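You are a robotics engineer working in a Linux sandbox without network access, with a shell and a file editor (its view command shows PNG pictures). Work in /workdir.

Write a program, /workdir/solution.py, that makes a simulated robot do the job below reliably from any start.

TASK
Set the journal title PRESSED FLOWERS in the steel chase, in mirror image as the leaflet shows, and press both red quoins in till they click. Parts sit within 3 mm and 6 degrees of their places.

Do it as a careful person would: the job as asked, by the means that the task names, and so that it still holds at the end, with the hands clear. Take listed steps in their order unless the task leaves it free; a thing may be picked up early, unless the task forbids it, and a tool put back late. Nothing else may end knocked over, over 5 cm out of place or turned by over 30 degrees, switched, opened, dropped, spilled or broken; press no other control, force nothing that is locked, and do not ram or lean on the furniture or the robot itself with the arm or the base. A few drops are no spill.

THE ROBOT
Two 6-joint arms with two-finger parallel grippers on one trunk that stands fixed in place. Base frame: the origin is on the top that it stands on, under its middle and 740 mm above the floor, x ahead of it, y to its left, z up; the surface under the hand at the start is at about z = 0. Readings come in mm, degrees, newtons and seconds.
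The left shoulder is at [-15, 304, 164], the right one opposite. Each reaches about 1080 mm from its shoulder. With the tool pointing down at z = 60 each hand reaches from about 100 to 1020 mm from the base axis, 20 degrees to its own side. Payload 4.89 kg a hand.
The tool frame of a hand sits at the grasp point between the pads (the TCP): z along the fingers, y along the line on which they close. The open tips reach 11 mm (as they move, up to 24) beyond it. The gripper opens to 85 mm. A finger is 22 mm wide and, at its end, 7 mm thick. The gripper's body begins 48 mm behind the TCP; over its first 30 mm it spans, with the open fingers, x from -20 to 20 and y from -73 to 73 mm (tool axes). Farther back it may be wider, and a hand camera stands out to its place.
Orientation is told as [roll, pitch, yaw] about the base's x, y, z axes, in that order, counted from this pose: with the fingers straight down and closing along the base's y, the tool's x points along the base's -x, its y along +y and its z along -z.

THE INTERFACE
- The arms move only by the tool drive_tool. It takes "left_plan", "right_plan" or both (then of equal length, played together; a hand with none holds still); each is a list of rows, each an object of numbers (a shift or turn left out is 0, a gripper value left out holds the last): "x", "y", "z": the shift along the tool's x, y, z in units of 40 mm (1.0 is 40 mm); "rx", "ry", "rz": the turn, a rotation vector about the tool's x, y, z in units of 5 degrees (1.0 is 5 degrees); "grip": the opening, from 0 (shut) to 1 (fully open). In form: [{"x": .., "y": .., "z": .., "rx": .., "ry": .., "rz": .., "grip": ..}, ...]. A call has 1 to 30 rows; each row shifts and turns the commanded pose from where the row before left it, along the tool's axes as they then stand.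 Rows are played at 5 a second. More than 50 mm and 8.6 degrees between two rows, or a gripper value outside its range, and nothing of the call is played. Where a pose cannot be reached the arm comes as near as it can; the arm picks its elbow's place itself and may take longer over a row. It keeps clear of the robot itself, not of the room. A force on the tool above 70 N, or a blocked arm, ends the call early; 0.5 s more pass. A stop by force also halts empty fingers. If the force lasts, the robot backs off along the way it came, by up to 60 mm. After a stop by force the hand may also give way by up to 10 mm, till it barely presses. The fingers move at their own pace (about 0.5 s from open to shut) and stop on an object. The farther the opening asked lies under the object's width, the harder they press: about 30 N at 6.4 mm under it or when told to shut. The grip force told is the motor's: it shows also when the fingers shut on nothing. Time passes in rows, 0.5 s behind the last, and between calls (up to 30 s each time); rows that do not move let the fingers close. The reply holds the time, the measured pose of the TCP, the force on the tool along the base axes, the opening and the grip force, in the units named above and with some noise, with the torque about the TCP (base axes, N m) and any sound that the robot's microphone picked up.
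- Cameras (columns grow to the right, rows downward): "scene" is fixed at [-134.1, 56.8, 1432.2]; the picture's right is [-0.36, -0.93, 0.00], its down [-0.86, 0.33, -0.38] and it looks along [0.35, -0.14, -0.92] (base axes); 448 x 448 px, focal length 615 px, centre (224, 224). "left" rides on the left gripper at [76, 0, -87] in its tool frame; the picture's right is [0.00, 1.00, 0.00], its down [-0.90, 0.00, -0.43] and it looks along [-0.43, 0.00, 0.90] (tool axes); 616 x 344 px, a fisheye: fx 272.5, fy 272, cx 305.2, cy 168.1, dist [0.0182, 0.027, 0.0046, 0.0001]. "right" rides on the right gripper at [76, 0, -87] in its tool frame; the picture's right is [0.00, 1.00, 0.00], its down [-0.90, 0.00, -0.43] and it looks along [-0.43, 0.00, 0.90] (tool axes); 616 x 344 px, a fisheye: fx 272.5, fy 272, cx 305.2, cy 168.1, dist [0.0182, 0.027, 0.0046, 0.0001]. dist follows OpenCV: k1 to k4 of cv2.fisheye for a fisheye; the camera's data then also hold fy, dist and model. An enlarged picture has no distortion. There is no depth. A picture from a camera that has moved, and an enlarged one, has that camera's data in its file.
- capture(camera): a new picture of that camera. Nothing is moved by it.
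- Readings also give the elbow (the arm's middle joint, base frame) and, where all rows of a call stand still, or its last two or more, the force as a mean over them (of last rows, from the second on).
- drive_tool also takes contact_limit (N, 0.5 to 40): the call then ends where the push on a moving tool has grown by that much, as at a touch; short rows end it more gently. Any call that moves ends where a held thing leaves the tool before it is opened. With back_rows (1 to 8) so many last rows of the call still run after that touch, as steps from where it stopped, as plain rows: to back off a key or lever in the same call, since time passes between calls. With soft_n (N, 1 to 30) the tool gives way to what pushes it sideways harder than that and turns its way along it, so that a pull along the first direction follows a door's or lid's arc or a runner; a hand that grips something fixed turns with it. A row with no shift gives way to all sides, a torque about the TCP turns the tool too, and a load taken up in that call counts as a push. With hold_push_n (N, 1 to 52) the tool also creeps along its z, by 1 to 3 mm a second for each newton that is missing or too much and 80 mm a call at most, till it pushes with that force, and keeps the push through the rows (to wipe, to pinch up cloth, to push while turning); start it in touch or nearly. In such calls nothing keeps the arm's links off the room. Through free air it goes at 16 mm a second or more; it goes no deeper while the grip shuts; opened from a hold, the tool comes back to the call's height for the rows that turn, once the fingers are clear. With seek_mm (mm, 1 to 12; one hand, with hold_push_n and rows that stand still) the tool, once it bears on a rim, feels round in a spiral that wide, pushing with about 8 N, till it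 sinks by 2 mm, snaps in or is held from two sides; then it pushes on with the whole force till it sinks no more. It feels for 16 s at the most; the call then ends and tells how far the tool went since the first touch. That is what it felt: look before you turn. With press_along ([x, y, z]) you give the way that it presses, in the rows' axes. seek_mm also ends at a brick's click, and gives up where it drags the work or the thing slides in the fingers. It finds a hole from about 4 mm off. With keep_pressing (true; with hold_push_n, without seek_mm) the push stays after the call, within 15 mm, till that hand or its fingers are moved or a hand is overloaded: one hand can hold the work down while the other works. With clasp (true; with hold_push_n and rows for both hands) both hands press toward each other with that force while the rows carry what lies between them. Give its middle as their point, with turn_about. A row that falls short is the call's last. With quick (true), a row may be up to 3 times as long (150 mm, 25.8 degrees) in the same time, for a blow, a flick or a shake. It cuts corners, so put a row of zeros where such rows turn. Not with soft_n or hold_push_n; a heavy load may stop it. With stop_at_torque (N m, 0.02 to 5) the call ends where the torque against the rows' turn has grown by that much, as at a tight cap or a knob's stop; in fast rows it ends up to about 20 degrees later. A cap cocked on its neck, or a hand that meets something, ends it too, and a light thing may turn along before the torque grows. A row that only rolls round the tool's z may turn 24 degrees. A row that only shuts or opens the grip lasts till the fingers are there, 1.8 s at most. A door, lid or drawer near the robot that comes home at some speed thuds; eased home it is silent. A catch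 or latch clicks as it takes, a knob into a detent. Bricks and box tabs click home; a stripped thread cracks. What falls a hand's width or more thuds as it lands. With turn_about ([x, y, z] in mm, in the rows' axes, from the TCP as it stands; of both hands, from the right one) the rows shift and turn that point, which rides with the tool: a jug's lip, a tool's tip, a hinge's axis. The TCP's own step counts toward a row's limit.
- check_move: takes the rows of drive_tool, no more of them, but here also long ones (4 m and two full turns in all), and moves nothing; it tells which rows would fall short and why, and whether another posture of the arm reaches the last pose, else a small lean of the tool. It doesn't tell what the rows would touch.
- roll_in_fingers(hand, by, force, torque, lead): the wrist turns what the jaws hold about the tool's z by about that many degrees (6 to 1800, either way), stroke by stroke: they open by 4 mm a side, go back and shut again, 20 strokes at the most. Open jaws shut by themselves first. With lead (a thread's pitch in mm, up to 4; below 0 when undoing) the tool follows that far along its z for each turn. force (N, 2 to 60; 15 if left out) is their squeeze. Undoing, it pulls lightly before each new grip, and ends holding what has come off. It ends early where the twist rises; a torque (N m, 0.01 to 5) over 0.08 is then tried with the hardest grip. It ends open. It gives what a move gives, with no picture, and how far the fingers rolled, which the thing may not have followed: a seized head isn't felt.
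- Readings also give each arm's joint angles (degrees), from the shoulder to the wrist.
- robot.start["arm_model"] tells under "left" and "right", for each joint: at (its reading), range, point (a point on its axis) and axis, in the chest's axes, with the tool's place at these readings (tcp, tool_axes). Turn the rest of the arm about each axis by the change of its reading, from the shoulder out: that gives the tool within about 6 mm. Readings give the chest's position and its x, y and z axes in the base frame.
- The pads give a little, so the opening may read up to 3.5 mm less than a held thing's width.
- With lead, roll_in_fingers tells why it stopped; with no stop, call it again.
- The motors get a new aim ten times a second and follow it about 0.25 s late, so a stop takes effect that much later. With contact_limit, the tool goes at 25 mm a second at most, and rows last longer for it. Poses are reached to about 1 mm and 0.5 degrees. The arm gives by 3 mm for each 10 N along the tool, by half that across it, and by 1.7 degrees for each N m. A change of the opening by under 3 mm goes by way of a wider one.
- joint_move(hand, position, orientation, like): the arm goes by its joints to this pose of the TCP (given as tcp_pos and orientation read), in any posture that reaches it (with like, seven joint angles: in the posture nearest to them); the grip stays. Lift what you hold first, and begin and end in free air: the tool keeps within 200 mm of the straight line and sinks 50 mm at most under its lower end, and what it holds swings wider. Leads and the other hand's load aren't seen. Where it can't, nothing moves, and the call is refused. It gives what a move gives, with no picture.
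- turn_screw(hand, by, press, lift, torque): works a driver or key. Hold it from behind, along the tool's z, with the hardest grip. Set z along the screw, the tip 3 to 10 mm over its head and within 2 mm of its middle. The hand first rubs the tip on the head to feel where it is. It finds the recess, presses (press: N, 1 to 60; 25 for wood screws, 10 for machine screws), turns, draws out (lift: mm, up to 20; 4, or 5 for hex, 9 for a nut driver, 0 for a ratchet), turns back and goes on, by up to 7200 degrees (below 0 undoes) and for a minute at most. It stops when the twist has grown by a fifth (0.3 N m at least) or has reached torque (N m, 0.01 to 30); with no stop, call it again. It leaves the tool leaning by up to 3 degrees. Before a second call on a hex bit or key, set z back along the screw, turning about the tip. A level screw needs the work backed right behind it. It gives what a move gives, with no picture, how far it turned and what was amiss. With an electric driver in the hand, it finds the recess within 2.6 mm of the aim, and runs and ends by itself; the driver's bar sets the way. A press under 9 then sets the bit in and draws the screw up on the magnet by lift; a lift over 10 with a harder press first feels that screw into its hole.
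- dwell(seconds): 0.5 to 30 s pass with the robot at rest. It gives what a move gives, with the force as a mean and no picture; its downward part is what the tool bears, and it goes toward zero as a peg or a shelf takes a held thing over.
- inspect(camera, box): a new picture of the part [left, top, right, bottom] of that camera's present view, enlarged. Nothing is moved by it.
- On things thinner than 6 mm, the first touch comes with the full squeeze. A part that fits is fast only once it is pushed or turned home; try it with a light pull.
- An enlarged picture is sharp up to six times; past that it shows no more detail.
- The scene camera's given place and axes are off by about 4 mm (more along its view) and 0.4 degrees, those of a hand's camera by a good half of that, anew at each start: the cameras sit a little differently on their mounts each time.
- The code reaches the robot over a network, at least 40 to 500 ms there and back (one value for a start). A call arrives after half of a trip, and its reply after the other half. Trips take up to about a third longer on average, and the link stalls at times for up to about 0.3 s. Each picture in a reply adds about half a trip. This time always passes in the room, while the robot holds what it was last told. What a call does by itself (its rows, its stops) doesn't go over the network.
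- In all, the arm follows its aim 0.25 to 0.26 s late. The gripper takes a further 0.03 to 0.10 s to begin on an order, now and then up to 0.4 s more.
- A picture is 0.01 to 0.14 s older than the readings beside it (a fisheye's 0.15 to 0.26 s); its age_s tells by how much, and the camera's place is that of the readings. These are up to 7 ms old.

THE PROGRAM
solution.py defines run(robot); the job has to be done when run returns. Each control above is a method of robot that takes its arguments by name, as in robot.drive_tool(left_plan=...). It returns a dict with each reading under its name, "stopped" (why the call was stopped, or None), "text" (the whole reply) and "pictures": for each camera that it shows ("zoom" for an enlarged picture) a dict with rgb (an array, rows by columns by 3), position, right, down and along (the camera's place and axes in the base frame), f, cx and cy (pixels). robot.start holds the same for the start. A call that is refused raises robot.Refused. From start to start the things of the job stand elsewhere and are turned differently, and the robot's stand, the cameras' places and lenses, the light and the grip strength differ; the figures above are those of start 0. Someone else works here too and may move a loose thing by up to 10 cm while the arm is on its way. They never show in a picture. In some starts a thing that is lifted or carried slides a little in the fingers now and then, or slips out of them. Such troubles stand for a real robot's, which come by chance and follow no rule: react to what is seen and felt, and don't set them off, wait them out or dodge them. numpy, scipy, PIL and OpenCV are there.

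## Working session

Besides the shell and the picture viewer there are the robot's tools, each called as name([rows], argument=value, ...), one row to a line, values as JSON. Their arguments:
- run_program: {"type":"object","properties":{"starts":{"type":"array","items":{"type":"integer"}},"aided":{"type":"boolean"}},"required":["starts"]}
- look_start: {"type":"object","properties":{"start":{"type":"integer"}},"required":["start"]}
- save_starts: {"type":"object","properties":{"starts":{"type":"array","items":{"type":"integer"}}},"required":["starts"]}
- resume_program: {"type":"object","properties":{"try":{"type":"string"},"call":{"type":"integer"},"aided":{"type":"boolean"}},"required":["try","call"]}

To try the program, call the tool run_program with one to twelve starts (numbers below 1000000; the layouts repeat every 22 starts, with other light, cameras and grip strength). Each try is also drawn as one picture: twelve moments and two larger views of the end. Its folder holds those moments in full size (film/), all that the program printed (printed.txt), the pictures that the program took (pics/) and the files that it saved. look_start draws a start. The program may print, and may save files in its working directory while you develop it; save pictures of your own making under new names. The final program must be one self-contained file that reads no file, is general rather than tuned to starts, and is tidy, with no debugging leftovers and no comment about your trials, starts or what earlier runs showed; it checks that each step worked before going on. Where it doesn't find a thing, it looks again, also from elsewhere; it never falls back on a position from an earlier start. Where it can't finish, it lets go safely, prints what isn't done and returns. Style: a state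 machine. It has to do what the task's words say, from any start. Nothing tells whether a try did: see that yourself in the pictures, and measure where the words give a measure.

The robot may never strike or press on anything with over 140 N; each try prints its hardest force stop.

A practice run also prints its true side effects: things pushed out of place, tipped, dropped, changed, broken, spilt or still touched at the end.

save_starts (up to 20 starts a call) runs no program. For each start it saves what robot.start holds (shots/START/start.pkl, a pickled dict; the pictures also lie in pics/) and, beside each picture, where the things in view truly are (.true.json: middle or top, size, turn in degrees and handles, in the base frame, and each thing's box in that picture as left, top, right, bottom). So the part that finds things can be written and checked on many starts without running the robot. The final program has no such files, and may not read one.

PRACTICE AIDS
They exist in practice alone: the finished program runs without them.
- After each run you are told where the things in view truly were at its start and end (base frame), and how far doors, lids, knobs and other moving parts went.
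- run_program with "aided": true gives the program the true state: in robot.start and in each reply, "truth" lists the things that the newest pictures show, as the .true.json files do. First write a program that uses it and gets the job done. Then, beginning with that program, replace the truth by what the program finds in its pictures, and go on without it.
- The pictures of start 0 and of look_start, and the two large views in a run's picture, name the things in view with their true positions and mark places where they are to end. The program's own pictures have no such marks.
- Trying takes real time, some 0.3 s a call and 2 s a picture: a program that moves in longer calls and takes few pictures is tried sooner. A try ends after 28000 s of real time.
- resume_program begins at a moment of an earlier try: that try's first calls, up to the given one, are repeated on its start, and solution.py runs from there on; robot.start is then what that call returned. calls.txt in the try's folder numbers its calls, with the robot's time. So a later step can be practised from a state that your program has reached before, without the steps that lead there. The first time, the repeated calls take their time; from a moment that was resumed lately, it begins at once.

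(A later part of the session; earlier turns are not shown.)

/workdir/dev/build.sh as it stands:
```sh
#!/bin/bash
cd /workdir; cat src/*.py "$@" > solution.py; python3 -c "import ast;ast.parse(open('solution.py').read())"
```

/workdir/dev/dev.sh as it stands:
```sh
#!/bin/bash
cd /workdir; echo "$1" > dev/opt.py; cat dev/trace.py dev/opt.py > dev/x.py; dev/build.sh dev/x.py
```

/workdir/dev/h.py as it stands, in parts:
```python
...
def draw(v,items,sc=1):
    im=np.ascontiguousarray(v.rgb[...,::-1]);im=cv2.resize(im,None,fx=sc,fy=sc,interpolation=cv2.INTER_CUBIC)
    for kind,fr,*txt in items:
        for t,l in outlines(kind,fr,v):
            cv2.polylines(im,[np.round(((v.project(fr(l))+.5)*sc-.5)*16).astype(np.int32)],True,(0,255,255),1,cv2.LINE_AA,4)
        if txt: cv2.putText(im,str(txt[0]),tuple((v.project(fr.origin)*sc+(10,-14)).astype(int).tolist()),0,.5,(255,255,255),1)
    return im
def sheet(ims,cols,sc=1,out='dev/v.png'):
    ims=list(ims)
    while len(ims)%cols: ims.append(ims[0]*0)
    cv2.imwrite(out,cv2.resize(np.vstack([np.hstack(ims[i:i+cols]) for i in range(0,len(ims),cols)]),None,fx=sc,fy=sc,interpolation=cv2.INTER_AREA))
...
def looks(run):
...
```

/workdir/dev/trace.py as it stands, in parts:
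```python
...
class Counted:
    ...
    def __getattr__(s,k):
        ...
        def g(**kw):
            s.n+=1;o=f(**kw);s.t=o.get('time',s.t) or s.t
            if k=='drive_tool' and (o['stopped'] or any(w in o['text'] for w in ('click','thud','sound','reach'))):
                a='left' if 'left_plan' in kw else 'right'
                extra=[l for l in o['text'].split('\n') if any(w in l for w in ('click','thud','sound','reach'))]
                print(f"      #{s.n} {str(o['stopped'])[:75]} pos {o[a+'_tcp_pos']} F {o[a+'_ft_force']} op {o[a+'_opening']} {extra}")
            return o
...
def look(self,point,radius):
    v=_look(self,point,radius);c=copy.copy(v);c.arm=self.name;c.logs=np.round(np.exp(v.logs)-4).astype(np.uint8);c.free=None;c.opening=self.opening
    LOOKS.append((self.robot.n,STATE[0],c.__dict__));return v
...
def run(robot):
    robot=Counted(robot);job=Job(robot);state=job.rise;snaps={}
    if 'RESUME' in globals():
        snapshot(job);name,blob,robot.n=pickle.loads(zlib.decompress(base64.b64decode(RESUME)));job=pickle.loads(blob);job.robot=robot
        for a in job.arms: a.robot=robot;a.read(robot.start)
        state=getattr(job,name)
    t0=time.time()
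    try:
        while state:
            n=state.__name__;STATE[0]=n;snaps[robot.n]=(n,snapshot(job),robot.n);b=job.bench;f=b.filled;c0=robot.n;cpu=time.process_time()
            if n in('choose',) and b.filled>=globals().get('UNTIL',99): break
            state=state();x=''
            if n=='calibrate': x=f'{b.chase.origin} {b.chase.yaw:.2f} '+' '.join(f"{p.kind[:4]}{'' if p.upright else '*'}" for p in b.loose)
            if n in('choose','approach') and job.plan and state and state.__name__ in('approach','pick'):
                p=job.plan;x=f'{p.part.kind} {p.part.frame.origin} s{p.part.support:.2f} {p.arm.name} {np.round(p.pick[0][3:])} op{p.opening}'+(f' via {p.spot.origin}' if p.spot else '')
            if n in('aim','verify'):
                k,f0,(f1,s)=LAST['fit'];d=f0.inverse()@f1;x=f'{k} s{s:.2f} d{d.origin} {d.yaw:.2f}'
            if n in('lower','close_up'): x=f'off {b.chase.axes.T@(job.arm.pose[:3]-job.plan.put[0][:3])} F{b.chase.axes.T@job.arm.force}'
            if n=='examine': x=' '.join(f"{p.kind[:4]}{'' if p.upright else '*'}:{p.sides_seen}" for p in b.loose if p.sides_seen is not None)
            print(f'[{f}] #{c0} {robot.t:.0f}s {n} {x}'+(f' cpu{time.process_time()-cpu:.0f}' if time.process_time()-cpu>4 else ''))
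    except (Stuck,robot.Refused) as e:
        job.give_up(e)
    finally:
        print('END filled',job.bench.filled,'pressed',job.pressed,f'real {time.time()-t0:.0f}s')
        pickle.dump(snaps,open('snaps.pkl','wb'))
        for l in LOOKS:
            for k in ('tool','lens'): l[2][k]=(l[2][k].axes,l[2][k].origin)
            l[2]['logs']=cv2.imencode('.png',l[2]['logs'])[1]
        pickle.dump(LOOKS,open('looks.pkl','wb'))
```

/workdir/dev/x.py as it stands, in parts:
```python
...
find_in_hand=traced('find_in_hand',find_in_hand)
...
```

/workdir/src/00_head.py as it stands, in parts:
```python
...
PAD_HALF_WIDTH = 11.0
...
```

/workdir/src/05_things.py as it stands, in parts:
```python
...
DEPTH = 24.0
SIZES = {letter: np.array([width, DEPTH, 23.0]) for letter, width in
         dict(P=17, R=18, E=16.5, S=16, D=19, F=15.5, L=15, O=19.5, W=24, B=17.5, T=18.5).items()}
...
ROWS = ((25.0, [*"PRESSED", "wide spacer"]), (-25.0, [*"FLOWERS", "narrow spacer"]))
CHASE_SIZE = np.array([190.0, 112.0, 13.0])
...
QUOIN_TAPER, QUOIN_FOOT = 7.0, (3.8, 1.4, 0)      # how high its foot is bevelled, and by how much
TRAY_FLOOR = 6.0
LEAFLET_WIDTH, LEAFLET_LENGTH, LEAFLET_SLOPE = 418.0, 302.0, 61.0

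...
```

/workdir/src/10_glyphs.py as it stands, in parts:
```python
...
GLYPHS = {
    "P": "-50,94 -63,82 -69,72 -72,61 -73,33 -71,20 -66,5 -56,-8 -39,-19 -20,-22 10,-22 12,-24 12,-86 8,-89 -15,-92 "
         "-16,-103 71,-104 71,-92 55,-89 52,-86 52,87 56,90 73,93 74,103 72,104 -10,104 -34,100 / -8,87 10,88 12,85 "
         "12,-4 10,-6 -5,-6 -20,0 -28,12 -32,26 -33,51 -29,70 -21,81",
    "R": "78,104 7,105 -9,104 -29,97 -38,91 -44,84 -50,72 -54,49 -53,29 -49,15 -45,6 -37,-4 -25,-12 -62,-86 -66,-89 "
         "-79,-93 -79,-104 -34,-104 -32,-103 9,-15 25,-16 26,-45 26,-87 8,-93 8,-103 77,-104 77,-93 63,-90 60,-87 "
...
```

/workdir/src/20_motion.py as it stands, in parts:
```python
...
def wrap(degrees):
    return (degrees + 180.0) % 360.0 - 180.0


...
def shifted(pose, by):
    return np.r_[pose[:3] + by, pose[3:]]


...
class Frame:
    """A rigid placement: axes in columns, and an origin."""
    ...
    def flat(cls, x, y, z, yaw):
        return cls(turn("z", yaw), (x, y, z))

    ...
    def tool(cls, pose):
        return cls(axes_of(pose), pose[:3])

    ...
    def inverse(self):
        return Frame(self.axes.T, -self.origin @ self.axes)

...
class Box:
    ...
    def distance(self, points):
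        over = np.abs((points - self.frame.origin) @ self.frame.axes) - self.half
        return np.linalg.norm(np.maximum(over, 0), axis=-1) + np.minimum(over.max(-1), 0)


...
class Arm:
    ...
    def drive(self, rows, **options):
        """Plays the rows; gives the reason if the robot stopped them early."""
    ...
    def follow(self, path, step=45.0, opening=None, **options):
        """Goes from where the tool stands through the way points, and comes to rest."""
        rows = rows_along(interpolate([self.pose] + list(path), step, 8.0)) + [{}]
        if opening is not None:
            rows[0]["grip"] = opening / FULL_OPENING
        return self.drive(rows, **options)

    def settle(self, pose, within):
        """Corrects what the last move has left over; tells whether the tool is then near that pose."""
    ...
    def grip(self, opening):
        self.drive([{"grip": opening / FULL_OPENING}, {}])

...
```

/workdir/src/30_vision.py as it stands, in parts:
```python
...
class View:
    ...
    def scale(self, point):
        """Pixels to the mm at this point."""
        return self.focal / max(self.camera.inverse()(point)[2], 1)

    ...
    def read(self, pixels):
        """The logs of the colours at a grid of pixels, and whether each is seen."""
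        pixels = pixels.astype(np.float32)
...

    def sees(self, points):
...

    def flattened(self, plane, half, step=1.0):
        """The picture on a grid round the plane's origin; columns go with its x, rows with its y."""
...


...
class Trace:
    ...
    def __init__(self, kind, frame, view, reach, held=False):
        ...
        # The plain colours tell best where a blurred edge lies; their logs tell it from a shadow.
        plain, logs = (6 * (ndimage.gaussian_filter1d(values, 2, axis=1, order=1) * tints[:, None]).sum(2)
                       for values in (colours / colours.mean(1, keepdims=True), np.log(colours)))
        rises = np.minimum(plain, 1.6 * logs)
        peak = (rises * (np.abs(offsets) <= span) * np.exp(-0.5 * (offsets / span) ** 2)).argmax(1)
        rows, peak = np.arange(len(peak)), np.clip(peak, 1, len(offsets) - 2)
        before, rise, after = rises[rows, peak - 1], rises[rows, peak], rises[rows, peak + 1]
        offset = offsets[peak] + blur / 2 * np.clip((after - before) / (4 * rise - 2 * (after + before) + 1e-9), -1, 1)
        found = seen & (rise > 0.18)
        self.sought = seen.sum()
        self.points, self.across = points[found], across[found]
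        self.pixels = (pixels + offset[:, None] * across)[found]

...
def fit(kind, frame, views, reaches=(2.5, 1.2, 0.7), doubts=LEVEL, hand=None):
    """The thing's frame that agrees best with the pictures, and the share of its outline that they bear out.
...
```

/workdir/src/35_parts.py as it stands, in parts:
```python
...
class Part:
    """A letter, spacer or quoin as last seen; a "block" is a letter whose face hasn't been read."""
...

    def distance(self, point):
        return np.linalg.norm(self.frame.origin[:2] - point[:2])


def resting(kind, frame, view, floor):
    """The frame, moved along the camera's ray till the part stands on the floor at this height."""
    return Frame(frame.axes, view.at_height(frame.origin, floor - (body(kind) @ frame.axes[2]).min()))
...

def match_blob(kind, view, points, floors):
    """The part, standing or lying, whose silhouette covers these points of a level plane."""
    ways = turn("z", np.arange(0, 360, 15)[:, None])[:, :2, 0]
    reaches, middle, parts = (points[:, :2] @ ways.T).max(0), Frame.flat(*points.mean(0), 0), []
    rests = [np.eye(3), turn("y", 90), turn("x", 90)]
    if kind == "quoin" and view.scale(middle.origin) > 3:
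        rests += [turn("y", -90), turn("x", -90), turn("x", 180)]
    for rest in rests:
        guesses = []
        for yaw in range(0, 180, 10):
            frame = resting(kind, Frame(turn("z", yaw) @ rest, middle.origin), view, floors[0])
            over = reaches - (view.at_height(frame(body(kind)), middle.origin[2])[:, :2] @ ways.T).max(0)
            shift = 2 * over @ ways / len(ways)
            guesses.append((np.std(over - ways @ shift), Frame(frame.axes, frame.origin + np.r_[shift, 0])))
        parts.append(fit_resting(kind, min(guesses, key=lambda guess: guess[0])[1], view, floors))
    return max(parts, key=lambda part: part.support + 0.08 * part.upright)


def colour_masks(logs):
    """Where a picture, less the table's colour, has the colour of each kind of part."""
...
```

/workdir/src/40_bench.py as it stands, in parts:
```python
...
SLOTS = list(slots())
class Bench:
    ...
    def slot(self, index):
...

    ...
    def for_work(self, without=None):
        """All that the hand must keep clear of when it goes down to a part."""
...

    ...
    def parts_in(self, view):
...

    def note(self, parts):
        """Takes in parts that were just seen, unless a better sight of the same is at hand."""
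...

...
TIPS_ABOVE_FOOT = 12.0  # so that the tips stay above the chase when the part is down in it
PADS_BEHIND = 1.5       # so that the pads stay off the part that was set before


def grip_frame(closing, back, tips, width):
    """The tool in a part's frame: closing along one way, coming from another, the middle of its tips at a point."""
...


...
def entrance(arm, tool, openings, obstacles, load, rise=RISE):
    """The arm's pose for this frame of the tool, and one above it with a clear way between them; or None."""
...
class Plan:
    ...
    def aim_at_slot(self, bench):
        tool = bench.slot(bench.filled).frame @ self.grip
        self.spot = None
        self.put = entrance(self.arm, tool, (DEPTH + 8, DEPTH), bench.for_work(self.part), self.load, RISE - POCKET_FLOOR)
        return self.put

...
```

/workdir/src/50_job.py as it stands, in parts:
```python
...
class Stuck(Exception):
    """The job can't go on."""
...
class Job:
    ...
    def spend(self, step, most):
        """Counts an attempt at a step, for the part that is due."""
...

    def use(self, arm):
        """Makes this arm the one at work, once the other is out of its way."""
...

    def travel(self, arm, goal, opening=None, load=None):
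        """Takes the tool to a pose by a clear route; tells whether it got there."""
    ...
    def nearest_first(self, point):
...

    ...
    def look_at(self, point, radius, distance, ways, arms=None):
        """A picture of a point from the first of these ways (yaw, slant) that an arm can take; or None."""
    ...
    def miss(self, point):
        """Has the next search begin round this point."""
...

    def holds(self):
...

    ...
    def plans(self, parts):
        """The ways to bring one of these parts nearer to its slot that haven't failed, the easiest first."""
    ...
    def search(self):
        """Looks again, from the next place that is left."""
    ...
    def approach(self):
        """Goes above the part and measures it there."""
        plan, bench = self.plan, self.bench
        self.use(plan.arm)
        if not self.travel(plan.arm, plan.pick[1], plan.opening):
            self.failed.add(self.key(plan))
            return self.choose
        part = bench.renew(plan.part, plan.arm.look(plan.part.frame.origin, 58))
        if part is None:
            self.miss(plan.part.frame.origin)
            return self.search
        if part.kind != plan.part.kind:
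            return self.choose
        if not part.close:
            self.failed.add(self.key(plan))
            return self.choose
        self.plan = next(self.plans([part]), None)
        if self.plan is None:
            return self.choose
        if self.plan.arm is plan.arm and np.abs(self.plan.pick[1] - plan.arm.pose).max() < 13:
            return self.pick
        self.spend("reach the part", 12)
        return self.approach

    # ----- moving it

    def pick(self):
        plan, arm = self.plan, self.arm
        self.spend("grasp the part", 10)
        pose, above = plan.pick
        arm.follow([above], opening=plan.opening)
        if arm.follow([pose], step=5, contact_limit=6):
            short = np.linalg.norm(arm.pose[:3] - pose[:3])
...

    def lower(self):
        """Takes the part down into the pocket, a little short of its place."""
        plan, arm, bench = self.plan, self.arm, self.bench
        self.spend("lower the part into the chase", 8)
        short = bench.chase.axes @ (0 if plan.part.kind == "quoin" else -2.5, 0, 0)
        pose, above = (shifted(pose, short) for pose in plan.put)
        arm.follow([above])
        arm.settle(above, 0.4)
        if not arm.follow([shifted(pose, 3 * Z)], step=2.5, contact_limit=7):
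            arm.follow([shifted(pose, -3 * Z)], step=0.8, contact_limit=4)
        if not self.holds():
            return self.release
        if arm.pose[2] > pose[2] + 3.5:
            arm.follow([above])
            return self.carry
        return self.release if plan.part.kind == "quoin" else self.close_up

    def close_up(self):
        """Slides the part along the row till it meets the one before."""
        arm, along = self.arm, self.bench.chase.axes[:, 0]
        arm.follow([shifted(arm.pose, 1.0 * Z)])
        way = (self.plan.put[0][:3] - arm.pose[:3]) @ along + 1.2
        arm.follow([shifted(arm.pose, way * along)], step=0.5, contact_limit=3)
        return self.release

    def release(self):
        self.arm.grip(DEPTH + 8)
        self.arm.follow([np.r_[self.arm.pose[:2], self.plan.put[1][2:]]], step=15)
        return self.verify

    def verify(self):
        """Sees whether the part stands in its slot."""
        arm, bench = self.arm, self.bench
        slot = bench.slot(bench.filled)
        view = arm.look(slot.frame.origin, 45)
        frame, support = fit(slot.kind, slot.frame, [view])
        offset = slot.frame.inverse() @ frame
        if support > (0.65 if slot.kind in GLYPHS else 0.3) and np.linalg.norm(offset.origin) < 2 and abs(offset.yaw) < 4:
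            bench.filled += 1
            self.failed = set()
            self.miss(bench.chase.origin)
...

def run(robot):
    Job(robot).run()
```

View /workdir/runs/017_start0/film.png

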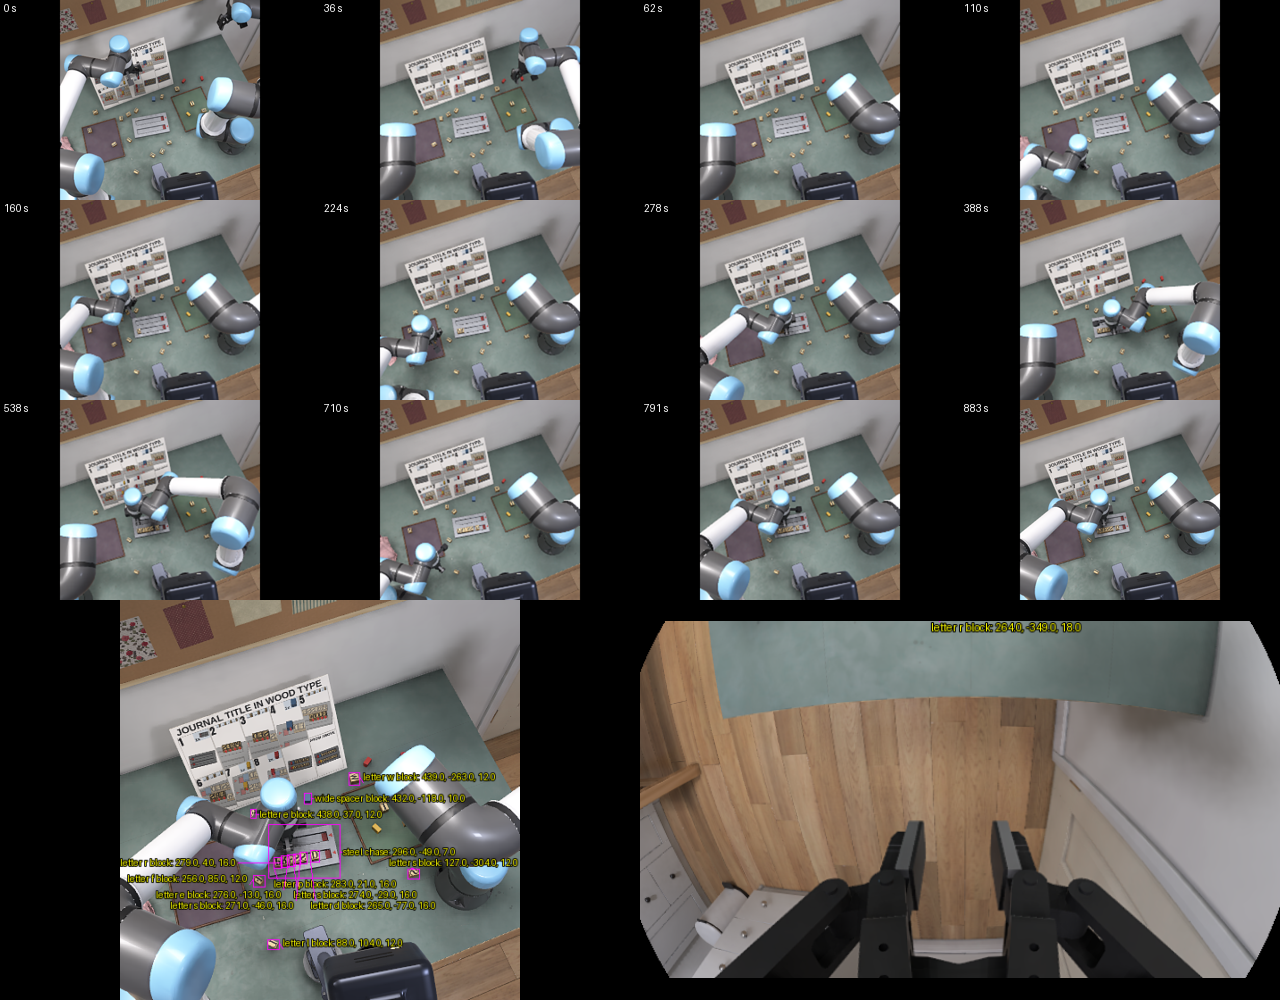

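```bash
cd /workdir
python3 - <<'EOF'
s=open('src/05_things.py').read()
s=s.replace('''TRAY_FLOOR = 6.0
''','''EDGE_LOSS, EDGE_LOSS_HELD = 0.13, 0.33            # how far inside its size a part's silhouette shows
TRAY_FLOOR = 6.0
''')
open('src/05_things.py','w').write(s)
s=open('src/30_vision.py').read()
s=s.replace('''        found = seen & (rise > 0.18)
''','''        if kind in SIZES and kind not in GLYPHS:
            offset -= self.scale * (EDGE_LOSS_HELD if held else EDGE_LOSS)
        found = seen & (rise > 0.18)
''')
open('src/30_vision.py','w').write(s)
EOF
cat > dev/t7.py <<'EOF'
exec(open('/workdir/dev/h.py').read())
for run in ('runs/014_start0','runs/014_start7'):
  for v in looks(run):
    p=v.job.plan;b=v.job.bench
    if v.n>690 and run[-1]=='7': break
    if v.state in('approach','carry','verify') and p.part.kind not in GLYPHS:
        k=p.part.kind
        if v.state=='carry':
            e=v.tool@p.grip.inverse();h=find_in_hand(k,e,v);print(run[-1],k,'held',f'{h.support:.2f}',(h.frame.origin-e.origin)@v.tool.axes)
        elif v.state=='approach':
            q=min(b.parts_in(v),key=lambda q:q.distance(p.part.frame.origin));print(run[-1],k,'hover',f'{q.support:.2f}',q.frame.origin)
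    if v.state=='verify' and b.filled in(6,7,14,15,16,17):
        for i in range(b.filled,18):
            sl=b.slot(i)
            if sl.kind not in GLYPHS and v.sees(sl.corners):
                for back in(0,3,6):
                    f,s=fit(sl.kind,sl.frame@Frame.flat(-back,0,0,0),[v]);print('      slot',i,sl.kind,'THERE' if i==b.filled else 'empty',f'{s:.2f}',(sl.frame.inverse()@f).origin,f'{(sl.frame.inverse()@f).yaw:.1f}')
                if sl.kind=='quoin':
                    print('        by height',[round(fit('quoin',sl.frame@Frame.flat(0,0,z,0),[v])[1],2) for z in range(-1,7)])
EOF
python3 dev/t7.py
```

```text
      slot 7 wide spacer empty 0.25 [-1.36  0.13  0.  ] -0.1
      slot 7 wide spacer empty 0.22 [-1.36  0.37  0.  ] -0.1
      slot 7 wide spacer empty 0.26 [-7.8   0.48  0.  ] 0.7
      slot 16 quoin empty 0.12 [-0.65 -0.89  0.  ] -16.1
      slot 16 quoin empty 0.32 [-0.96  0.09  0.  ] 0.0
      slot 16 quoin empty 0.61 [-6.78  0.08  0.  ] -0.0
        by height [np.float64(0.12), np.float64(0.12), np.float64(0.12), np.float64(0.11), np.float64(0.33), np.float64(0.16), np.float64(0.09), np.float64(0.09)]
0 wide spacer hover 0.81 [ 431.37 -118.     10.  ]
0 wide spacer held 0.68 [-0.09  0.19  0.09]
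      slot 7 wide spacer THERE 0.64 [-0.84 -0.21  0.  ] 0.4
      slot 7 wide spacer THERE 0.61 [-0.89 -0.21  0.  ] 0.4
      slot 7 wide spacer THERE 0.26 [-8.22 -0.17  0.  ] -0.9
      slot 16 quoin empty 0.32 [-1.18 -0.1   0.  ] -0.0
      slot 16 quoin empty 0.33 [-1.18 -0.15  0.  ] 0.0
      slot 16 quoin empty 0.14 [-2.43 -0.73  0.  ] -7.1
        by height [np.float64(0.33), np.float64(0.32), np.float64(0.32), np.float64(0.32), np.float64(0.31), np.float64(0.31), np.float64(0.28), np.float64(0.11)]
      slot 15 narrow spacer empty 0.22 [2.55 0.11 0.  ] 0.4
      slot 15 narrow spacer empty 0.07 [-2.73 -0.18  0.  ] -3.8
      slot 15 narrow spacer empty 0.09 [-2.98  0.36  0.  ] 3.3
      slot 17 quoin empty 0.16 [-0.13 -0.6   0.  ] -6.5
      slot 17 quoin empty 0.34 [-0.84 -0.24  0.  ] 0.2
      slot 17 quoin empty 0.25 [-7.78 -0.16  0.  ] -0.0
        by height [np.float64(0.24), np.float64(0.16), np.float64(0.3), np.float64(0.13), np.float64(0.25), np.float64(0.13), np.float64(0.12), np.float64(0.08)]
0 narrow spacer hover 0.93 [ 275.56 -261.89   16.  ]
0 narrow spacer held 0.69 [-0.12  0.05 -0.21]
      slot 15 narrow spacer THERE 0.79 [-0.76 -0.5   0.  ] -0.1
      slot 15 narrow spacer THERE 0.79 [-0.76 -0.5   0.  ] -0.1
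      slot 15 narrow spacer THERE 0.21 [-9.91 -0.73  0.  ] 1.8
      slot 17 quoin empty 0.38 [-0.71 -0.47  0.  ] -0.3
      slot 17 quoin empty 0.38 [-0.71 -0.46  0.  ] -0.4
      slot 17 quoin empty 0.24 [ 0.57 -0.35  0.  ] -1.5
        by height [np.float64(0.36), np.float64(0.38), np.float64(0.38), np.float64(0.34), np.float64(0.33), np.float64(0.28), np.float64(0.31), np.float64(0.29)]
0 quoin hover 0.92 [ 451.34 -423.13   10.9 ]
0 quoin held 0.66 [-0.47 -0.18  0.55]
      slot 16 quoin THERE 0.34 [-0.33  0.22  0.  ] 2.2
      slot 16 quoin THERE 0.47 [-1.1   0.05  0.  ] 0.9
      slot 16 quoin THERE 0.19 [-6.58 -0.23  0.  ] 5.6
        by height [np.float64(0.45), np.float64(0.34), np.float64(0.42), np.float64(0.43), np.float64(0.45), np.float64(0.44), np.float64(0.44), np.float64(0.5)]
0 quoin hover 0.91 [ 473.87 -318.72   10.9 ]
0 quoin held 0.64 [-0.69  0.63  0.64]
      slot 17 quoin THERE 0.69 [0.44 0.19 0.  ] -0.4
      slot 17 quoin THERE 0.44 [-1.05  0.13  0.  ] 0.1
      slot 17 quoin THERE 0.11 [-5.05  0.01  0.  ] 3.3
        by height [np.float64(0.45), np.float64(0.69), np.float64(0.64), np.float64(0.61), np.float64(0.49), np.float64(0.42), np.float64(0.46), np.float64(0.52)]
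      slot 7 wide spacer empty 0.23 [3.62 0.35 0.  ] -3.4
      slot 7 wide spacer empty 0.22 [ 0.83 -0.64  0.  ] 1.7
      slot 7 wide spacer empty 0.19 [-0.04 -0.62  0.  ] 2.0
      slot 16 quoin empty 0.35 [ 3.21 -0.01  0.  ] -0.0
      slot 16 quoin empty 0.12 [-0.43 -0.26  0.  ] 2.7
      slot 16 quoin empty 0.20 [-4.43 -0.03  0.  ] 0.9
        by height [np.float64(0.36), np.float64(0.35), np.float64(0.12), np.float64(0.13), np.float64(0.13), np.float64(0.14), np.float64(0.13), np.float64(0.19)]
7 wide spacer hover 0.93 [208.72 115.33  10.  ]
7 wide spacer held 0.86 [ 0.53  0.9  -0.32]
7 wide spacer held 0.80 [ 1.98 -0.55 -3.47]
7 wide spacer hover 0.92 [188.3   19.82  10.  ]
7 wide spacer held 0.84 [ 1.19  0.51 -0.89]
      slot 7 wide spacer THERE 0.51 [0.27 0.52 0.  ] -0.3
      slot 7 wide spacer THERE 0.50 [0.02 0.55 0.  ] -0.9
      slot 7 wide spacer THERE 0.32 [-3.39  0.6   0.  ] -0.3
      slot 16 quoin empty 0.10 [ 0.03 -1.22  0.  ] 14.9
      slot 16 quoin empty 0.47 [-5.91  0.1   0.  ] 0.1
      slot 16 quoin empty 0.48 [-5.91  0.02  0.  ] 0.1
        by height [np.float64(0.12), np.float64(0.1), np.float64(0.11), np.float64(0.13), np.float64(0.14), np.float64(0.43), np.float64(0.41), np.float64(0.4)]
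      slot 15 narrow spacer empty 0.19 [ 2.04 -0.08  0.  ] -0.1
      slot 15 narrow spacer empty 0.13 [-8.07  0.1   0.  ] 7.9
      slot 15 narrow spacer empty 0.13 [-8.92  0.08  0.  ] 8.2
      slot 17 quoin empty 0.33 [-0.89  0.07  0.  ] -0.1
      slot 17 quoin empty 0.32 [-0.89  0.13  0.  ] -0.1
      slot 17 quoin empty 0.30 [-8.15  0.59  0.  ] -0.1
        by height [np.float64(0.33), np.float64(0.33), np.float64(0.32), np.float64(0.32), np.float64(0.32), np.float64(0.32), np.float64(0.32), np.float64(0.3)]
7 narrow spacer hover 0.91 [ 164.42 -101.52   10.  ]
7 narrow spacer held 0.88 [ 0.06 -0.59 -0.2 ]
      slot 15 narrow spacer THERE 0.72 [-2.24 -0.44  0.  ] 0.4
      slot 15 narrow spacer THERE 0.72 [-2.24 -0.44  0.  ] 0.4
      slot 15 narrow spacer THERE 0.36 [-3.48 -0.48  0.  ] -1.3
      slot 17 quoin empty 0.38 [-0.59 -0.59  0.  ] -0.1
      slot 17 quoin empty 0.38 [-0.59 -0.45  0.  ] -0.2
      slot 17 quoin empty 0.33 [-0.62 -0.28  0.  ] -0.6
        by height [np.float64(0.39), np.float64(0.38), np.float64(0.35), np.float64(0.35), np.float64(0.34), np.float64(0.36), np.float64(0.37), np.float64(0.36)]
```

```bash
cd /workdir && cat > dev/t7.py <<'EOF'
exec(open('/workdir/dev/h.py').read())
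for run in ('runs/014_start0','runs/014_start7'):
  for v in looks(run):
    p=v.job.plan;b=v.job.bench
    if v.n>690 and run[-1]=='7': break
    if v.state=='verify' and b.filled in(6,7,14,15,16,17):
        for i in range(b.filled,18):
            sl=b.slot(i)
            if sl.kind not in GLYPHS and v.sees(sl.corners):
                sz=SIZES[sl.kind];logs,seen=v.flattened(sl.frame@Frame.flat(0,0,sz[2]/2+(2 if sl.kind=='quoin' else 0),0),sz[:2]/2-2);logs=logs-v.arm.table
                r=logs[...,0]-logs[...,1];y=logs[...,1]-logs[...,2]
                print(run[-1],i,sl.kind,'THERE' if i==b.filled else 'empty',f'{colour_masks(logs)[sl.kind].mean():.2f}','red',np.percentile(r,(10,50,90)),'yel',np.percentile(y,(10,50,90)))
EOF
python3 dev/t7.py
```

```text
0 7 wide spacer empty 0.00 red [0.13 0.15 0.42] yel [-0.1  -0.08  0.32]
0 16 quoin empty 0.43 red [0.12 0.13 0.68] yel [-0.1  -0.1  -0.07]
0 7 wide spacer THERE 0.00 red [-0.02 -0.01  0.01] yel [-0.26 -0.26 -0.24]
0 16 quoin empty 0.08 red [-0.12 -0.02  0.22] yel [-0.35 -0.32 -0.22]
0 15 narrow spacer empty 0.00 red [0.23 0.4  0.43] yel [0.01 0.26 0.32]
0 17 quoin empty 0.30 red [0.12 0.18 0.64] yel [-0.1  -0.08 -0.04]
0 15 narrow spacer THERE 0.50 red [0.3  0.3  0.31] yel [0.37 0.41 0.43]
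0 17 quoin empty 0.09 red [0.34 0.37 0.55] yel [0.4  0.68 0.76]
0 16 quoin THERE 0.49 red [0.48 0.5  0.52] yel [-0.06 -0.05 -0.05]
0 17 quoin THERE 0.89 red [0.5  0.51 0.53] yel [-0.06 -0.05 -0.05]
7 7 wide spacer empty 0.00 red [0.1  0.9  1.02] yel [-0.08 -0.05 -0.01]
7 16 quoin empty 0.14 red [0.1  0.11 0.71] yel [-0.12 -0.07 -0.06]
7 7 wide spacer THERE 1.00 red [-0.18 -0.16 -0.15] yel [-0.34 -0.33 -0.32]
7 16 quoin empty 0.23 red [0.09 0.12 0.67] yel [-0.14 -0.08 -0.06]
7 15 narrow spacer empty 0.00 red [0.25 0.41 0.45] yel [0.01 0.35 0.39]
7 17 quoin empty 0.27 red [0.13 0.22 0.92] yel [-0.11 -0.06  0.04]
7 15 narrow spacer THERE 0.90 red [0.33 0.34 0.42] yel [0.62 0.76 0.78]
7 17 quoin empty 0.00 red [0.34 0.42 0.48] yel [0.74 0.88 0.97]
```

```bash
cd /workdir && python3 - <<'EOF'
s=open('src/35_parts.py').read()
s=s.replace('''def match_blob(''','''def find_in_slot(slot, view):
    """The part that stands in this slot or a little short of it, if the picture shows one."""
    if slot.kind == "quoin":
        logs, _ = view.flattened(slot.frame @ Frame.flat(0, 0, SIZES["quoin"][2] / 2 + 2, 0), SIZES["quoin"][:2] / 2 - 2)
        return slot if np.percentile((logs - view.arm.table) @ (1, -1.5, 0.5), 20) > 0.33 else None
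    fits = [fit(slot.kind, slot.frame @ Frame.flat(-short, 0, 0, 0), [view]) for short in (0, 3, 6)]
    part = Part(slot.kind, *max(fits, key=lambda found: found[1]), view.scale(slot.frame.origin))
    return part if part.support > (0.65 if slot.kind in GLYPHS else 0.38) else None


def match_blob(''')
open('src/35_parts.py','w').write(s)

s=open('src/40_bench.py').read()
s=s.replace('''PADS_BEHIND = 1.5       # so that the pads stay off the part that was set before
''','''PADS_BEHIND = 2.5       # so that the pads stay off the part that was set before
PLAY = 3.0              # how far short of its place a letter or spacer goes down
''')
s=s.replace('''        tool = bench.slot(bench.filled).frame @ self.grip
        self.spot = None
''','''        tool = bench.slot(bench.filled).frame @ Frame.flat(0 if self.part.kind == "quoin" else -PLAY, 0, 0, 0) @ self.grip
        self.spot = None
''')
open('src/40_bench.py','w').write(s)

s=open('src/50_job.py').read()
a=s.index('''        self.plan = next(self.plans([part]), None)
        if self.plan is None:''');b=s.index('''    # ----- moving it''')
s=s[:a]+'''        self.part = part
        return self.line_up

    def line_up(self):
        """Plans the grasp anew for the part as it was just measured."""
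        self.plan = next(self.plans([self.part]), None)
        if self.plan is None:
            return self.choose
        if self.plan.arm is self.arm and np.abs(self.plan.pick[1] - self.arm.pose).max() < 13:
            return self.pick
        self.spend("reach the part", 12)
        return self.approach

'''+s[b:]
a=s.index('''    def lower(self):''');b=s.index('''def run(robot):''')
s=s[:a]+'''    def lower(self):
        """Takes the part down into the pocket; where it meets the rim, the hand feels for the way in."""
        arm, (pose, above) = self.arm, self.plan.put
        self.spend("lower the part into the chase", 8)
        arm.follow([above])
        if not arm.follow([shifted(pose, 14 * Z)], step=5, contact_limit=6):
            arm.settle(shifted(pose, 14 * Z), 0.9)
            arm.follow([shifted(pose, -2 * Z)], step=2, contact_limit=5)
            if self.holds() and 5 < arm.pose[2] - pose[2] < 12:
                arm.drive([{}, {}], hold_push_n=7, seek_mm=3)
        if not self.holds():
            return self.release
        if arm.pose[2] - pose[2] > 5:
            arm.follow([above])
            return self.carry
        return self.release if self.plan.part.kind == "quoin" else self.close_up

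    def close_up(self):
        """Slides the part along the row up to the one before."""
        arm, along = self.arm, self.bench.chase.axes[:, 0]
        arm.follow([shifted(arm.pose, 0.8 * Z)])
        way = (self.plan.put[0][:3] - arm.pose[:3]) @ along + PLAY + 0.5
        arm.follow([shifted(arm.pose, way * along)], step=0.8, contact_limit=10)
        return self.release

    def release(self):
        self.arm.grip(DEPTH + 8)
        self.arm.follow([np.r_[self.arm.pose[:2], self.plan.put[1][2:]]], step=15)
        return self.verify

    def verify(self):
        """Sees whether the part stands in its slot."""
        bench, slot = self.bench, self.bench.slot(self.bench.filled)
        view = self.arm.look(slot.frame.origin, 45)
        self.part = find_in_slot(slot, view)
        if self.part is None:
            bench.note(bench.parts_in(view))
            self.miss(slot.frame.origin)
            return self.choose
        if not self.part.fills(slot):
            bench.note([self.part])
            return self.line_up
        bench.loose = [part for part in bench.loose if slot.distance(part.frame.origin) > 7]
        bench.filled += 1
        self.failed = set()
        self.miss(bench.chase.origin)
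        return self.choose

    # ----- locking up

    def press(self):
        """Presses the next quoin down with the shut fingers till it clicks."""
        bench = self.bench
        self.spend("press the quoin home", 4)
        quoin = bench.slot(len(SLOTS) - len(ROWS) + self.pressed)
        for arm, (pose, above) in pressing_ways(bench, self.nearest_first(quoin.frame.origin), quoin):
            self.use(arm)
            if self.travel(arm, above, 0):
                break
        else:
            raise Stuck("can't reach the quoin")
        arm.follow([pose], step=5, contact_limit=5)
        arm.settle(pose, 0.9)
        arm.follow([shifted(pose, -(PRESS_FROM + 1) * Z)], step=1.5, contact_limit=3)
        print("      touch", arm.pose[2] - pose[2] + PRESS_FROM)
        for force in (10, 20, 30, 45):
            arm.drive([{}] * 8, hold_push_n=force)
            print("      push", force, arm.pose[2] - pose[2] + PRESS_FROM, arm.force, [l for l in arm.text.split("\\n") if not l.startswith(("left", "right", "chest", "time"))])
            if "click" in arm.text:
                break
        arm.follow([pose])
        arm.follow([shifted(pose, -(PRESS_FROM + 3) * Z)], step=1.5, contact_limit=3)
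        print("      touch", arm.pose[2] - pose[2] + PRESS_FROM)
        arm.follow([above])
        self.pressed += 1
        return self.press if self.pressed < len(ROWS) else self.review

    def review(self):
        """Looks over the locked chase, and takes the hands away."""
        bench = self.bench
        ways = [(bench.chase.yaw + more, slant) for slant in (0, 15, 28) for more in (90, -90, 0, 180)]
        view = self.look_at(bench.chase(CHASE_SIZE * Z), 112, 185, ways)
        bench.chase = fit("chase", bench.chase, [view])[0]
        for i in range(len(SLOTS)):
            slot = bench.slot(i)
            part = find_in_slot(slot, view)
            print("      ", slot.kind, part and (round(part.support, 2), (slot.frame.inverse() @ part.frame).origin))
        self.travel(self.arm, self.arm.park)

    def give_up(self, reason):
        print("Not done:", reason)


'''+s[b:]
open('src/50_job.py','w').write(s)

s=open('src/35_parts.py').read()
s=s.replace('''    def distance(self, point):
        return np.linalg.norm(self.frame.origin[:2] - point[:2])
''','''    def distance(self, point):
        return np.linalg.norm(self.frame.origin[:2] - point[:2])

    def fills(self, slot):
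        return self.distance(slot.frame.origin) < 2 and abs(wrap(self.frame.yaw - slot.frame.yaw)) < 4
''')
open('src/35_parts.py','w').write(s)

s=open('src/40_bench.py').read()
s=s.replace('''PLAY = 3.0 ''','''PRESS_FROM = 10.0       # how far above a seated quoin's top the tips begin to feel for it
PLAY = 3.0 ''')
s+='''

def pressing_ways(bench, arms, quoin):
    """The arms that can set their shut fingers over a quoin, each with its pose there and one above."""
    width, _, height = SIZES["quoin"]
    tips = np.array([width / 2 - PAD_HALF_WIDTH - 1, 0, height / 2 + PRESS_FROM])
    for arm in arms:
        ways = [entrance(arm, quoin.frame @ grip_frame(way, Z, tips, 0), (0,), bench.for_work(), None, 20) for way in (Y, -Y)]
        for way in sorted(filter(None, ways), key=lambda way: abs(way[0][5] - arm.pose[5])):
            yield arm, way
'''
open('src/40_bench.py','w').write(s)

s=open('dev/trace.py').read()
s=s.replace("if n in('aim','verify'):","if n=='verify': x='NONE' if job.part is None else f'{job.part.kind} s{job.part.support:.2f} d{(b.slot(f).frame.inverse()@job.part.frame).origin}'\n            if n=='aim':")
s=s.replace("if n in('choose','approach') and","if n in('choose','line_up') and")
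s=s.replace("print(f\"      #{s.n} {str(o['stopped'])[:75]} pos","print(f\"      #{s.n} {str(o['stopped']).replace('the force on the tool changed by as much as was asked','touch').split(';')[0][:95]} pos")
s=s.replace("t0=time.time()\n","t0=time.time()\n    if 'HOOK' in globals(): HOOK(job)\n")
open('dev/trace.py','w').write(s)
EOF
dev/dev.sh "def HOOK(job): job.bench.filled=16"
```

```text
(no output)
```

run_program(starts=[7], aided=true)

```text
start 7: the program ran to its end; ended at 257 s after 156 calls; force stops 0; side effects: none; picture: runs/018_start7/film.png
truly, at the start (base frame, mm): steel chase middle [300.0, 10.0, 7.0], turned -90.0 degrees; letter p block middle [211.0, 53.0, 12.0], turned -101.0 degrees; letter r block middle [500.0, -300.0, 12.0], turned 14.0 degrees; letter e block middle [277.0, 261.0, 18.0], turned -144.0 degrees; letter s block middle [55.0, -235.0, 12.0], turned 110.0 degrees; letter s block middle [283.0, -400.0, 12.0], turned -7.0 degrees; letter e block middle [399.0, 69.0, 12.0], turned 134.0 degrees; letter d block middle [384.0, -82.0, 12.0], turned -179.0 degrees; wide spacer block middle [209.0, 116.0, 10.0], turned -155.0 degrees; letter f block middle [130.0, 259.0, 12.0], turned -41.0 degrees; letter l block middle [109.0, 167.0, 12.0], turned -4.0 degrees; letter o block middle [121.0, 111.0, 12.0], turned -7.0 degrees; letter w block middle [400.0, -11.0, 12.0], turned 77.0 degrees; letter e block middle [440.0, 35.0, 12.0], turned 164.0 degrees; letter r block middle [365.0, 377.0, 12.0], turned -172.0 degrees; letter s block middle [183.0, -45.0, 12.0], turned -121.0 degrees
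truly, at the end (base frame, mm): steel chase middle [300.0, 10.0, 7.0], turned -90.0 degrees; letter p block middle [211.0, 53.0, 12.0], turned -101.0 degrees; letter r block middle [500.0, -300.0, 12.0], turned 14.0 degrees; letter e block middle [277.0, 261.0, 18.0], turned -144.0 degrees; letter s block middle [55.0, -235.0, 12.0], turned 110.0 degrees; letter s block middle [283.0, -400.0, 12.0], turned -7.0 degrees; letter e block middle [399.0, 69.0, 12.0], turned 134.0 degrees; letter d block middle [384.0, -82.0, 12.0], turned -179.0 degrees; wide spacer block middle [209.0, 116.0, 10.0], turned -155.0 degrees; letter f block middle [130.0, 259.0, 12.0], turned -41.0 degrees; letter l block middle [109.0, 167.0, 12.0], turned -4.0 degrees; letter o block middle [121.0, 111.0, 12.0], turned -7.0 degrees; letter w block middle [400.0, -11.0, 12.0], turned 77.0 degrees; letter e block middle [440.0, 35.0, 12.0], turned 164.0 degrees; letter r block middle [365.0, 377.0, 12.0], turned -172.0 degrees; letter s block middle [183.0, -45.0, 12.0], turned -121.0 degrees
ose quoin [ 206.11 -407.22   16.9 ] s0.79 right [ 0. 34. 54.] op36.0 via [ 230.  -240.    10.9]
[17] #85 151s approach 
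[17] #90 151s line_up quoin [ 203.47 -408.38   10.9 ] s0.78 right [ 0. 34. 54.] op36.0 via [ 230.  -240.    10.9]
[17] #90 162s pick 
      held s0.79 d[ 0.49 -0.08 -0.15] rot[-0.02  4.55  0.3 ]
[17] #95 165s carry 
      #101 stopped in row 11 (right hand): touch pos [234.2, -229.7, 38.0] F [0.4, -0.4, 0.2] op 24.1 []
[17] #99 174s put_down 
[17] #105 174s choose quoin [ 228.78 -238.54   16.9 ] s0.96 right [ 0.  0. 60.] op36.0
[17] #105 178s approach 
[17] #108 178s line_up quoin [ 228.63 -238.79   16.9 ] s0.85 right [ 0.  0. 60.] op36.0
[17] #108 190s pick 
      held s0.83 d[ 0.98  0.15 -0.62] rot[-0.01  2.24  0.2 ]
[17] #115 194s carry 
[17] #119 194s aim chase s0.93 d[-0.21 -0.41  0.  ] -0.03
      #125 stopped in row 8 (right hand): touch pos [275.2, 85.4, 40.2] F [-0.6, -0.3, -0.9] op 23.9 []
[17] #120 203s lower off [0.46 0.2  0.8 ] F[ 0.3 -0.6 -0.9]
[17] #125 206s release 
[17] #127 206s verify quoin s1.00 d[0. 0. 0.]
[18] #128 206s choose 
      #133 stopped in row 9 (right hand): touch pos [323.2, 83.6, 48.9] F [-0.4, -0.1, -0.1] op 0.0 []
      touch -0.8629932381333489
      push 10 -0.8629932381333489 [-1.58 -2.75  9.76] []
      push 20 -0.9629932381333504 [-3.46 -4.62 19.32] []
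      push 30 -1.0629932381333447 [-5.33 -6.59 29.18] []
      push 45 -0.8629932381333489 [-7.39 -6.87 43.52] []
      #139 stopped in row 2 (right hand): touch pos [323.4, 84.6, 49.1] F [0.7, 0.4, 4.0] op 0.0 []
      touch -0.6629932381333461
[18] #128 228s press 
      #144 stopped in row 8 (right hand): touch pos [275.9, 81.7, 48.9] F [0.6, -0.3, 0.2] op 0.0 []
      touch -0.8629932381333489
      push 10 -0.8629932381333489 [-1.71 -2.56  9.59] []
      push 20 -0.9629932381333504 [-3.27 -4.53 19.45] []
      push 30 -0.9629932381333504 [-4.78 -6.86 29.05] []
      push 45 -1.0629932381333447 [-7.36 -9.52 43.66] []
      #150 stopped in row 3 (right hand): touch pos [276.2, 82.8, 48.9] F [0.5, -0.3, 2.3] op 0.0 []
      touch -0.8629932381333489
[18] #140 247s press 
       P None
       R None
       E None
       S None
       S None
       E None
       D None
       wide spacer None
       F None
       L None
       O None
       W None
       E None
       R None
       S None
       narrow spacer None
       quoin (1.0, array([0., 0., 0.]))
       quoin (1.0, array([0., 0., 0.]))
[18] #151 257s review 
END filled 18 pressed 2 real 397s
```

```bash
cd /workdir && head -24 runs/018_start7/printed.txt | cut -c1-150; cat > dev/t7.py <<'EOF'
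exec(open('/workdir/dev/h.py').read())
V=looks('runs/018_start7')
V=[v for v in V if v.state in('approach','verify','review','put_down')]
sheet([draw(v,[]) for v in V[-6:]],3,0.8)
EOF
python3 dev/t7.py
```

```text
[16] #0 8s rise 
[16] #2 56s survey 
[16] #44 93s calibrate [299.76   9.53   0.  ] -89.91 quoi quoi wide narr S R E F E D S W S T L R B E P O cpu14
[16] #65 93s choose quoin [424.85 -92.2   16.9 ] s0.84 left [  0.   0. -39.] op36.0
[16] #65 112s approach 
[16] #68 112s line_up quoin [425.06 -91.81  10.9 ] s0.81 left [  0.   0. -39.] op36.0
[16] #68 123s pick 
      held s0.87 d[-0.81 -0.22  0.59] rot[ 0.    0.64 -0.38]
[16] #74 125s carry 
[16] #77 125s aim chase s0.80 d[0.24 0.34 0.  ] -0.07
      #82 stopped in row 10 (left hand): touch pos [325.1, 86.1, 40.4] F [-1.3, 0.6, -1.5] op 24.1 []
[16] #78 134s lower off [-0.62  0.3  -0.61] F[-0.6 -1.3 -1.5]
[16] #82 137s release 
[16] #84 137s verify quoin s1.00 d[0. 0. 0.]
[17] #85 137s choose quoin [ 206.11 -407.22   16.9 ] s0.79 right [ 0. 34. 54.] op36.0 via [ 230.  -240.    10.9]
[17] #85 151s approach 
[17] #90 151s line_up quoin [ 203.47 -408.38   10.9 ] s0.78 right [ 0. 34. 54.] op36.0 via [ 230.  -240.    10.9]
[17] #90 162s pick 
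      held s0.79 d[ 0.49 -0.08 -0.15] rot[-0.02  4.55  0.3 ]
[17] #95 165s carry 
      #101 stopped in row 11 (right hand): touch pos [234.2, -229.7, 38.0] F [0.4, -0.4, 0.2] op 24.1 []
[17] #99 174s put_down 
[17] #105 174s choose quoin [ 228.78 -238.54   16.9 ] s0.96 right [ 0.  0. 60.] op36.0
[17] #105 178s approach 
```

View /workdir/dev/v.png

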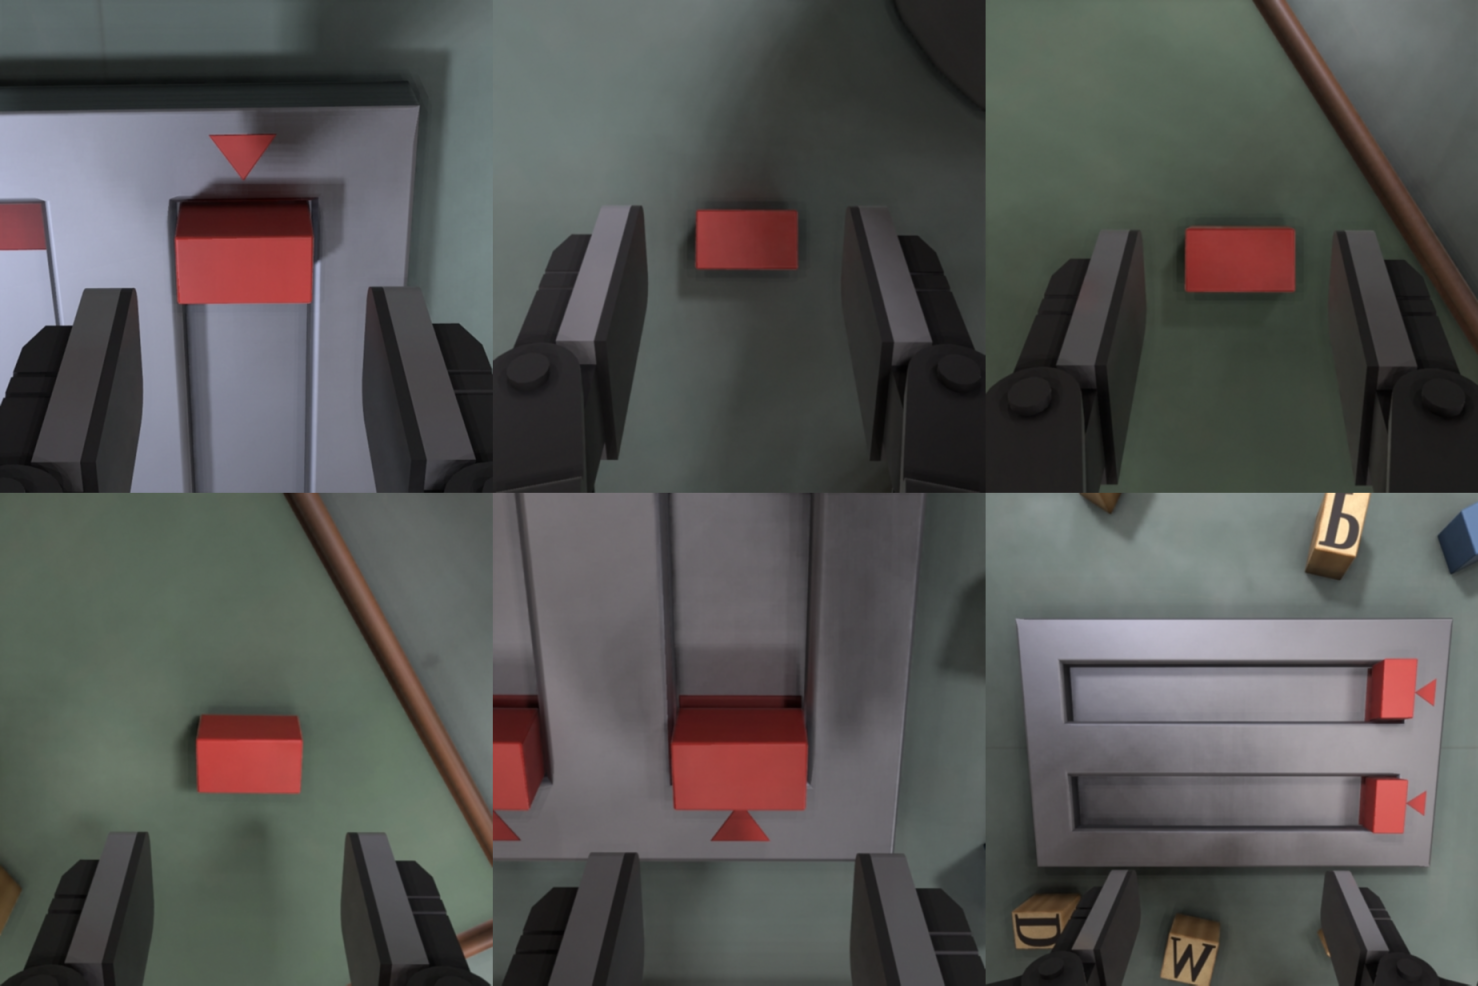

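```bash
cd /workdir && dev/dev.sh ""; cat > dev/sum.py <<'EOF'
# usage: sum.py runs...  compact digest of unusual events
import sys,re,collections
for r in sys.argv[1:]:
    L=open(r+'/printed.txt').read().split('\n');print('==',r)
    c=collections.Counter();out=[];per=collections.OrderedDict()
    for l in L:
        m=re.match(r'\[(\d+)\] #(\d+) (\d+)s (\w+)(.*)',l)
        if m: per.setdefault(int(m[1]),[]).append((m[4],m[2],m[5]))
        elif 'sank' in l: c['seek']+=1
        elif re.search('click|thud|Not done|END|Error|Trace|left the|gave up|above 70|blocked',l): out.append(l.strip()[:170])
    for f,S in per.items():
        names=[s[0] for s in S if s[0] not in('rise','survey','calibrate')]
        norm='choose approach line_up pick carry aim lower close_up release verify'.split()
        if [n for n in names if n!='close_up']!=[n for n in norm if n!='close_up']:
            t=' '.join(names).replace('choose approach line_up pick carry put_down','RELAY').replace('choose approach line_up pick carry aim lower close_up release verify','SET').replace('choose approach line_up pick carry aim lower release verify','SET')
            print(f' [{f}] #{S[0][1]}',t[:400])
    print(' ',dict(c),*out,sep='\n  ')
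EOF
```

```text
(no output)
```

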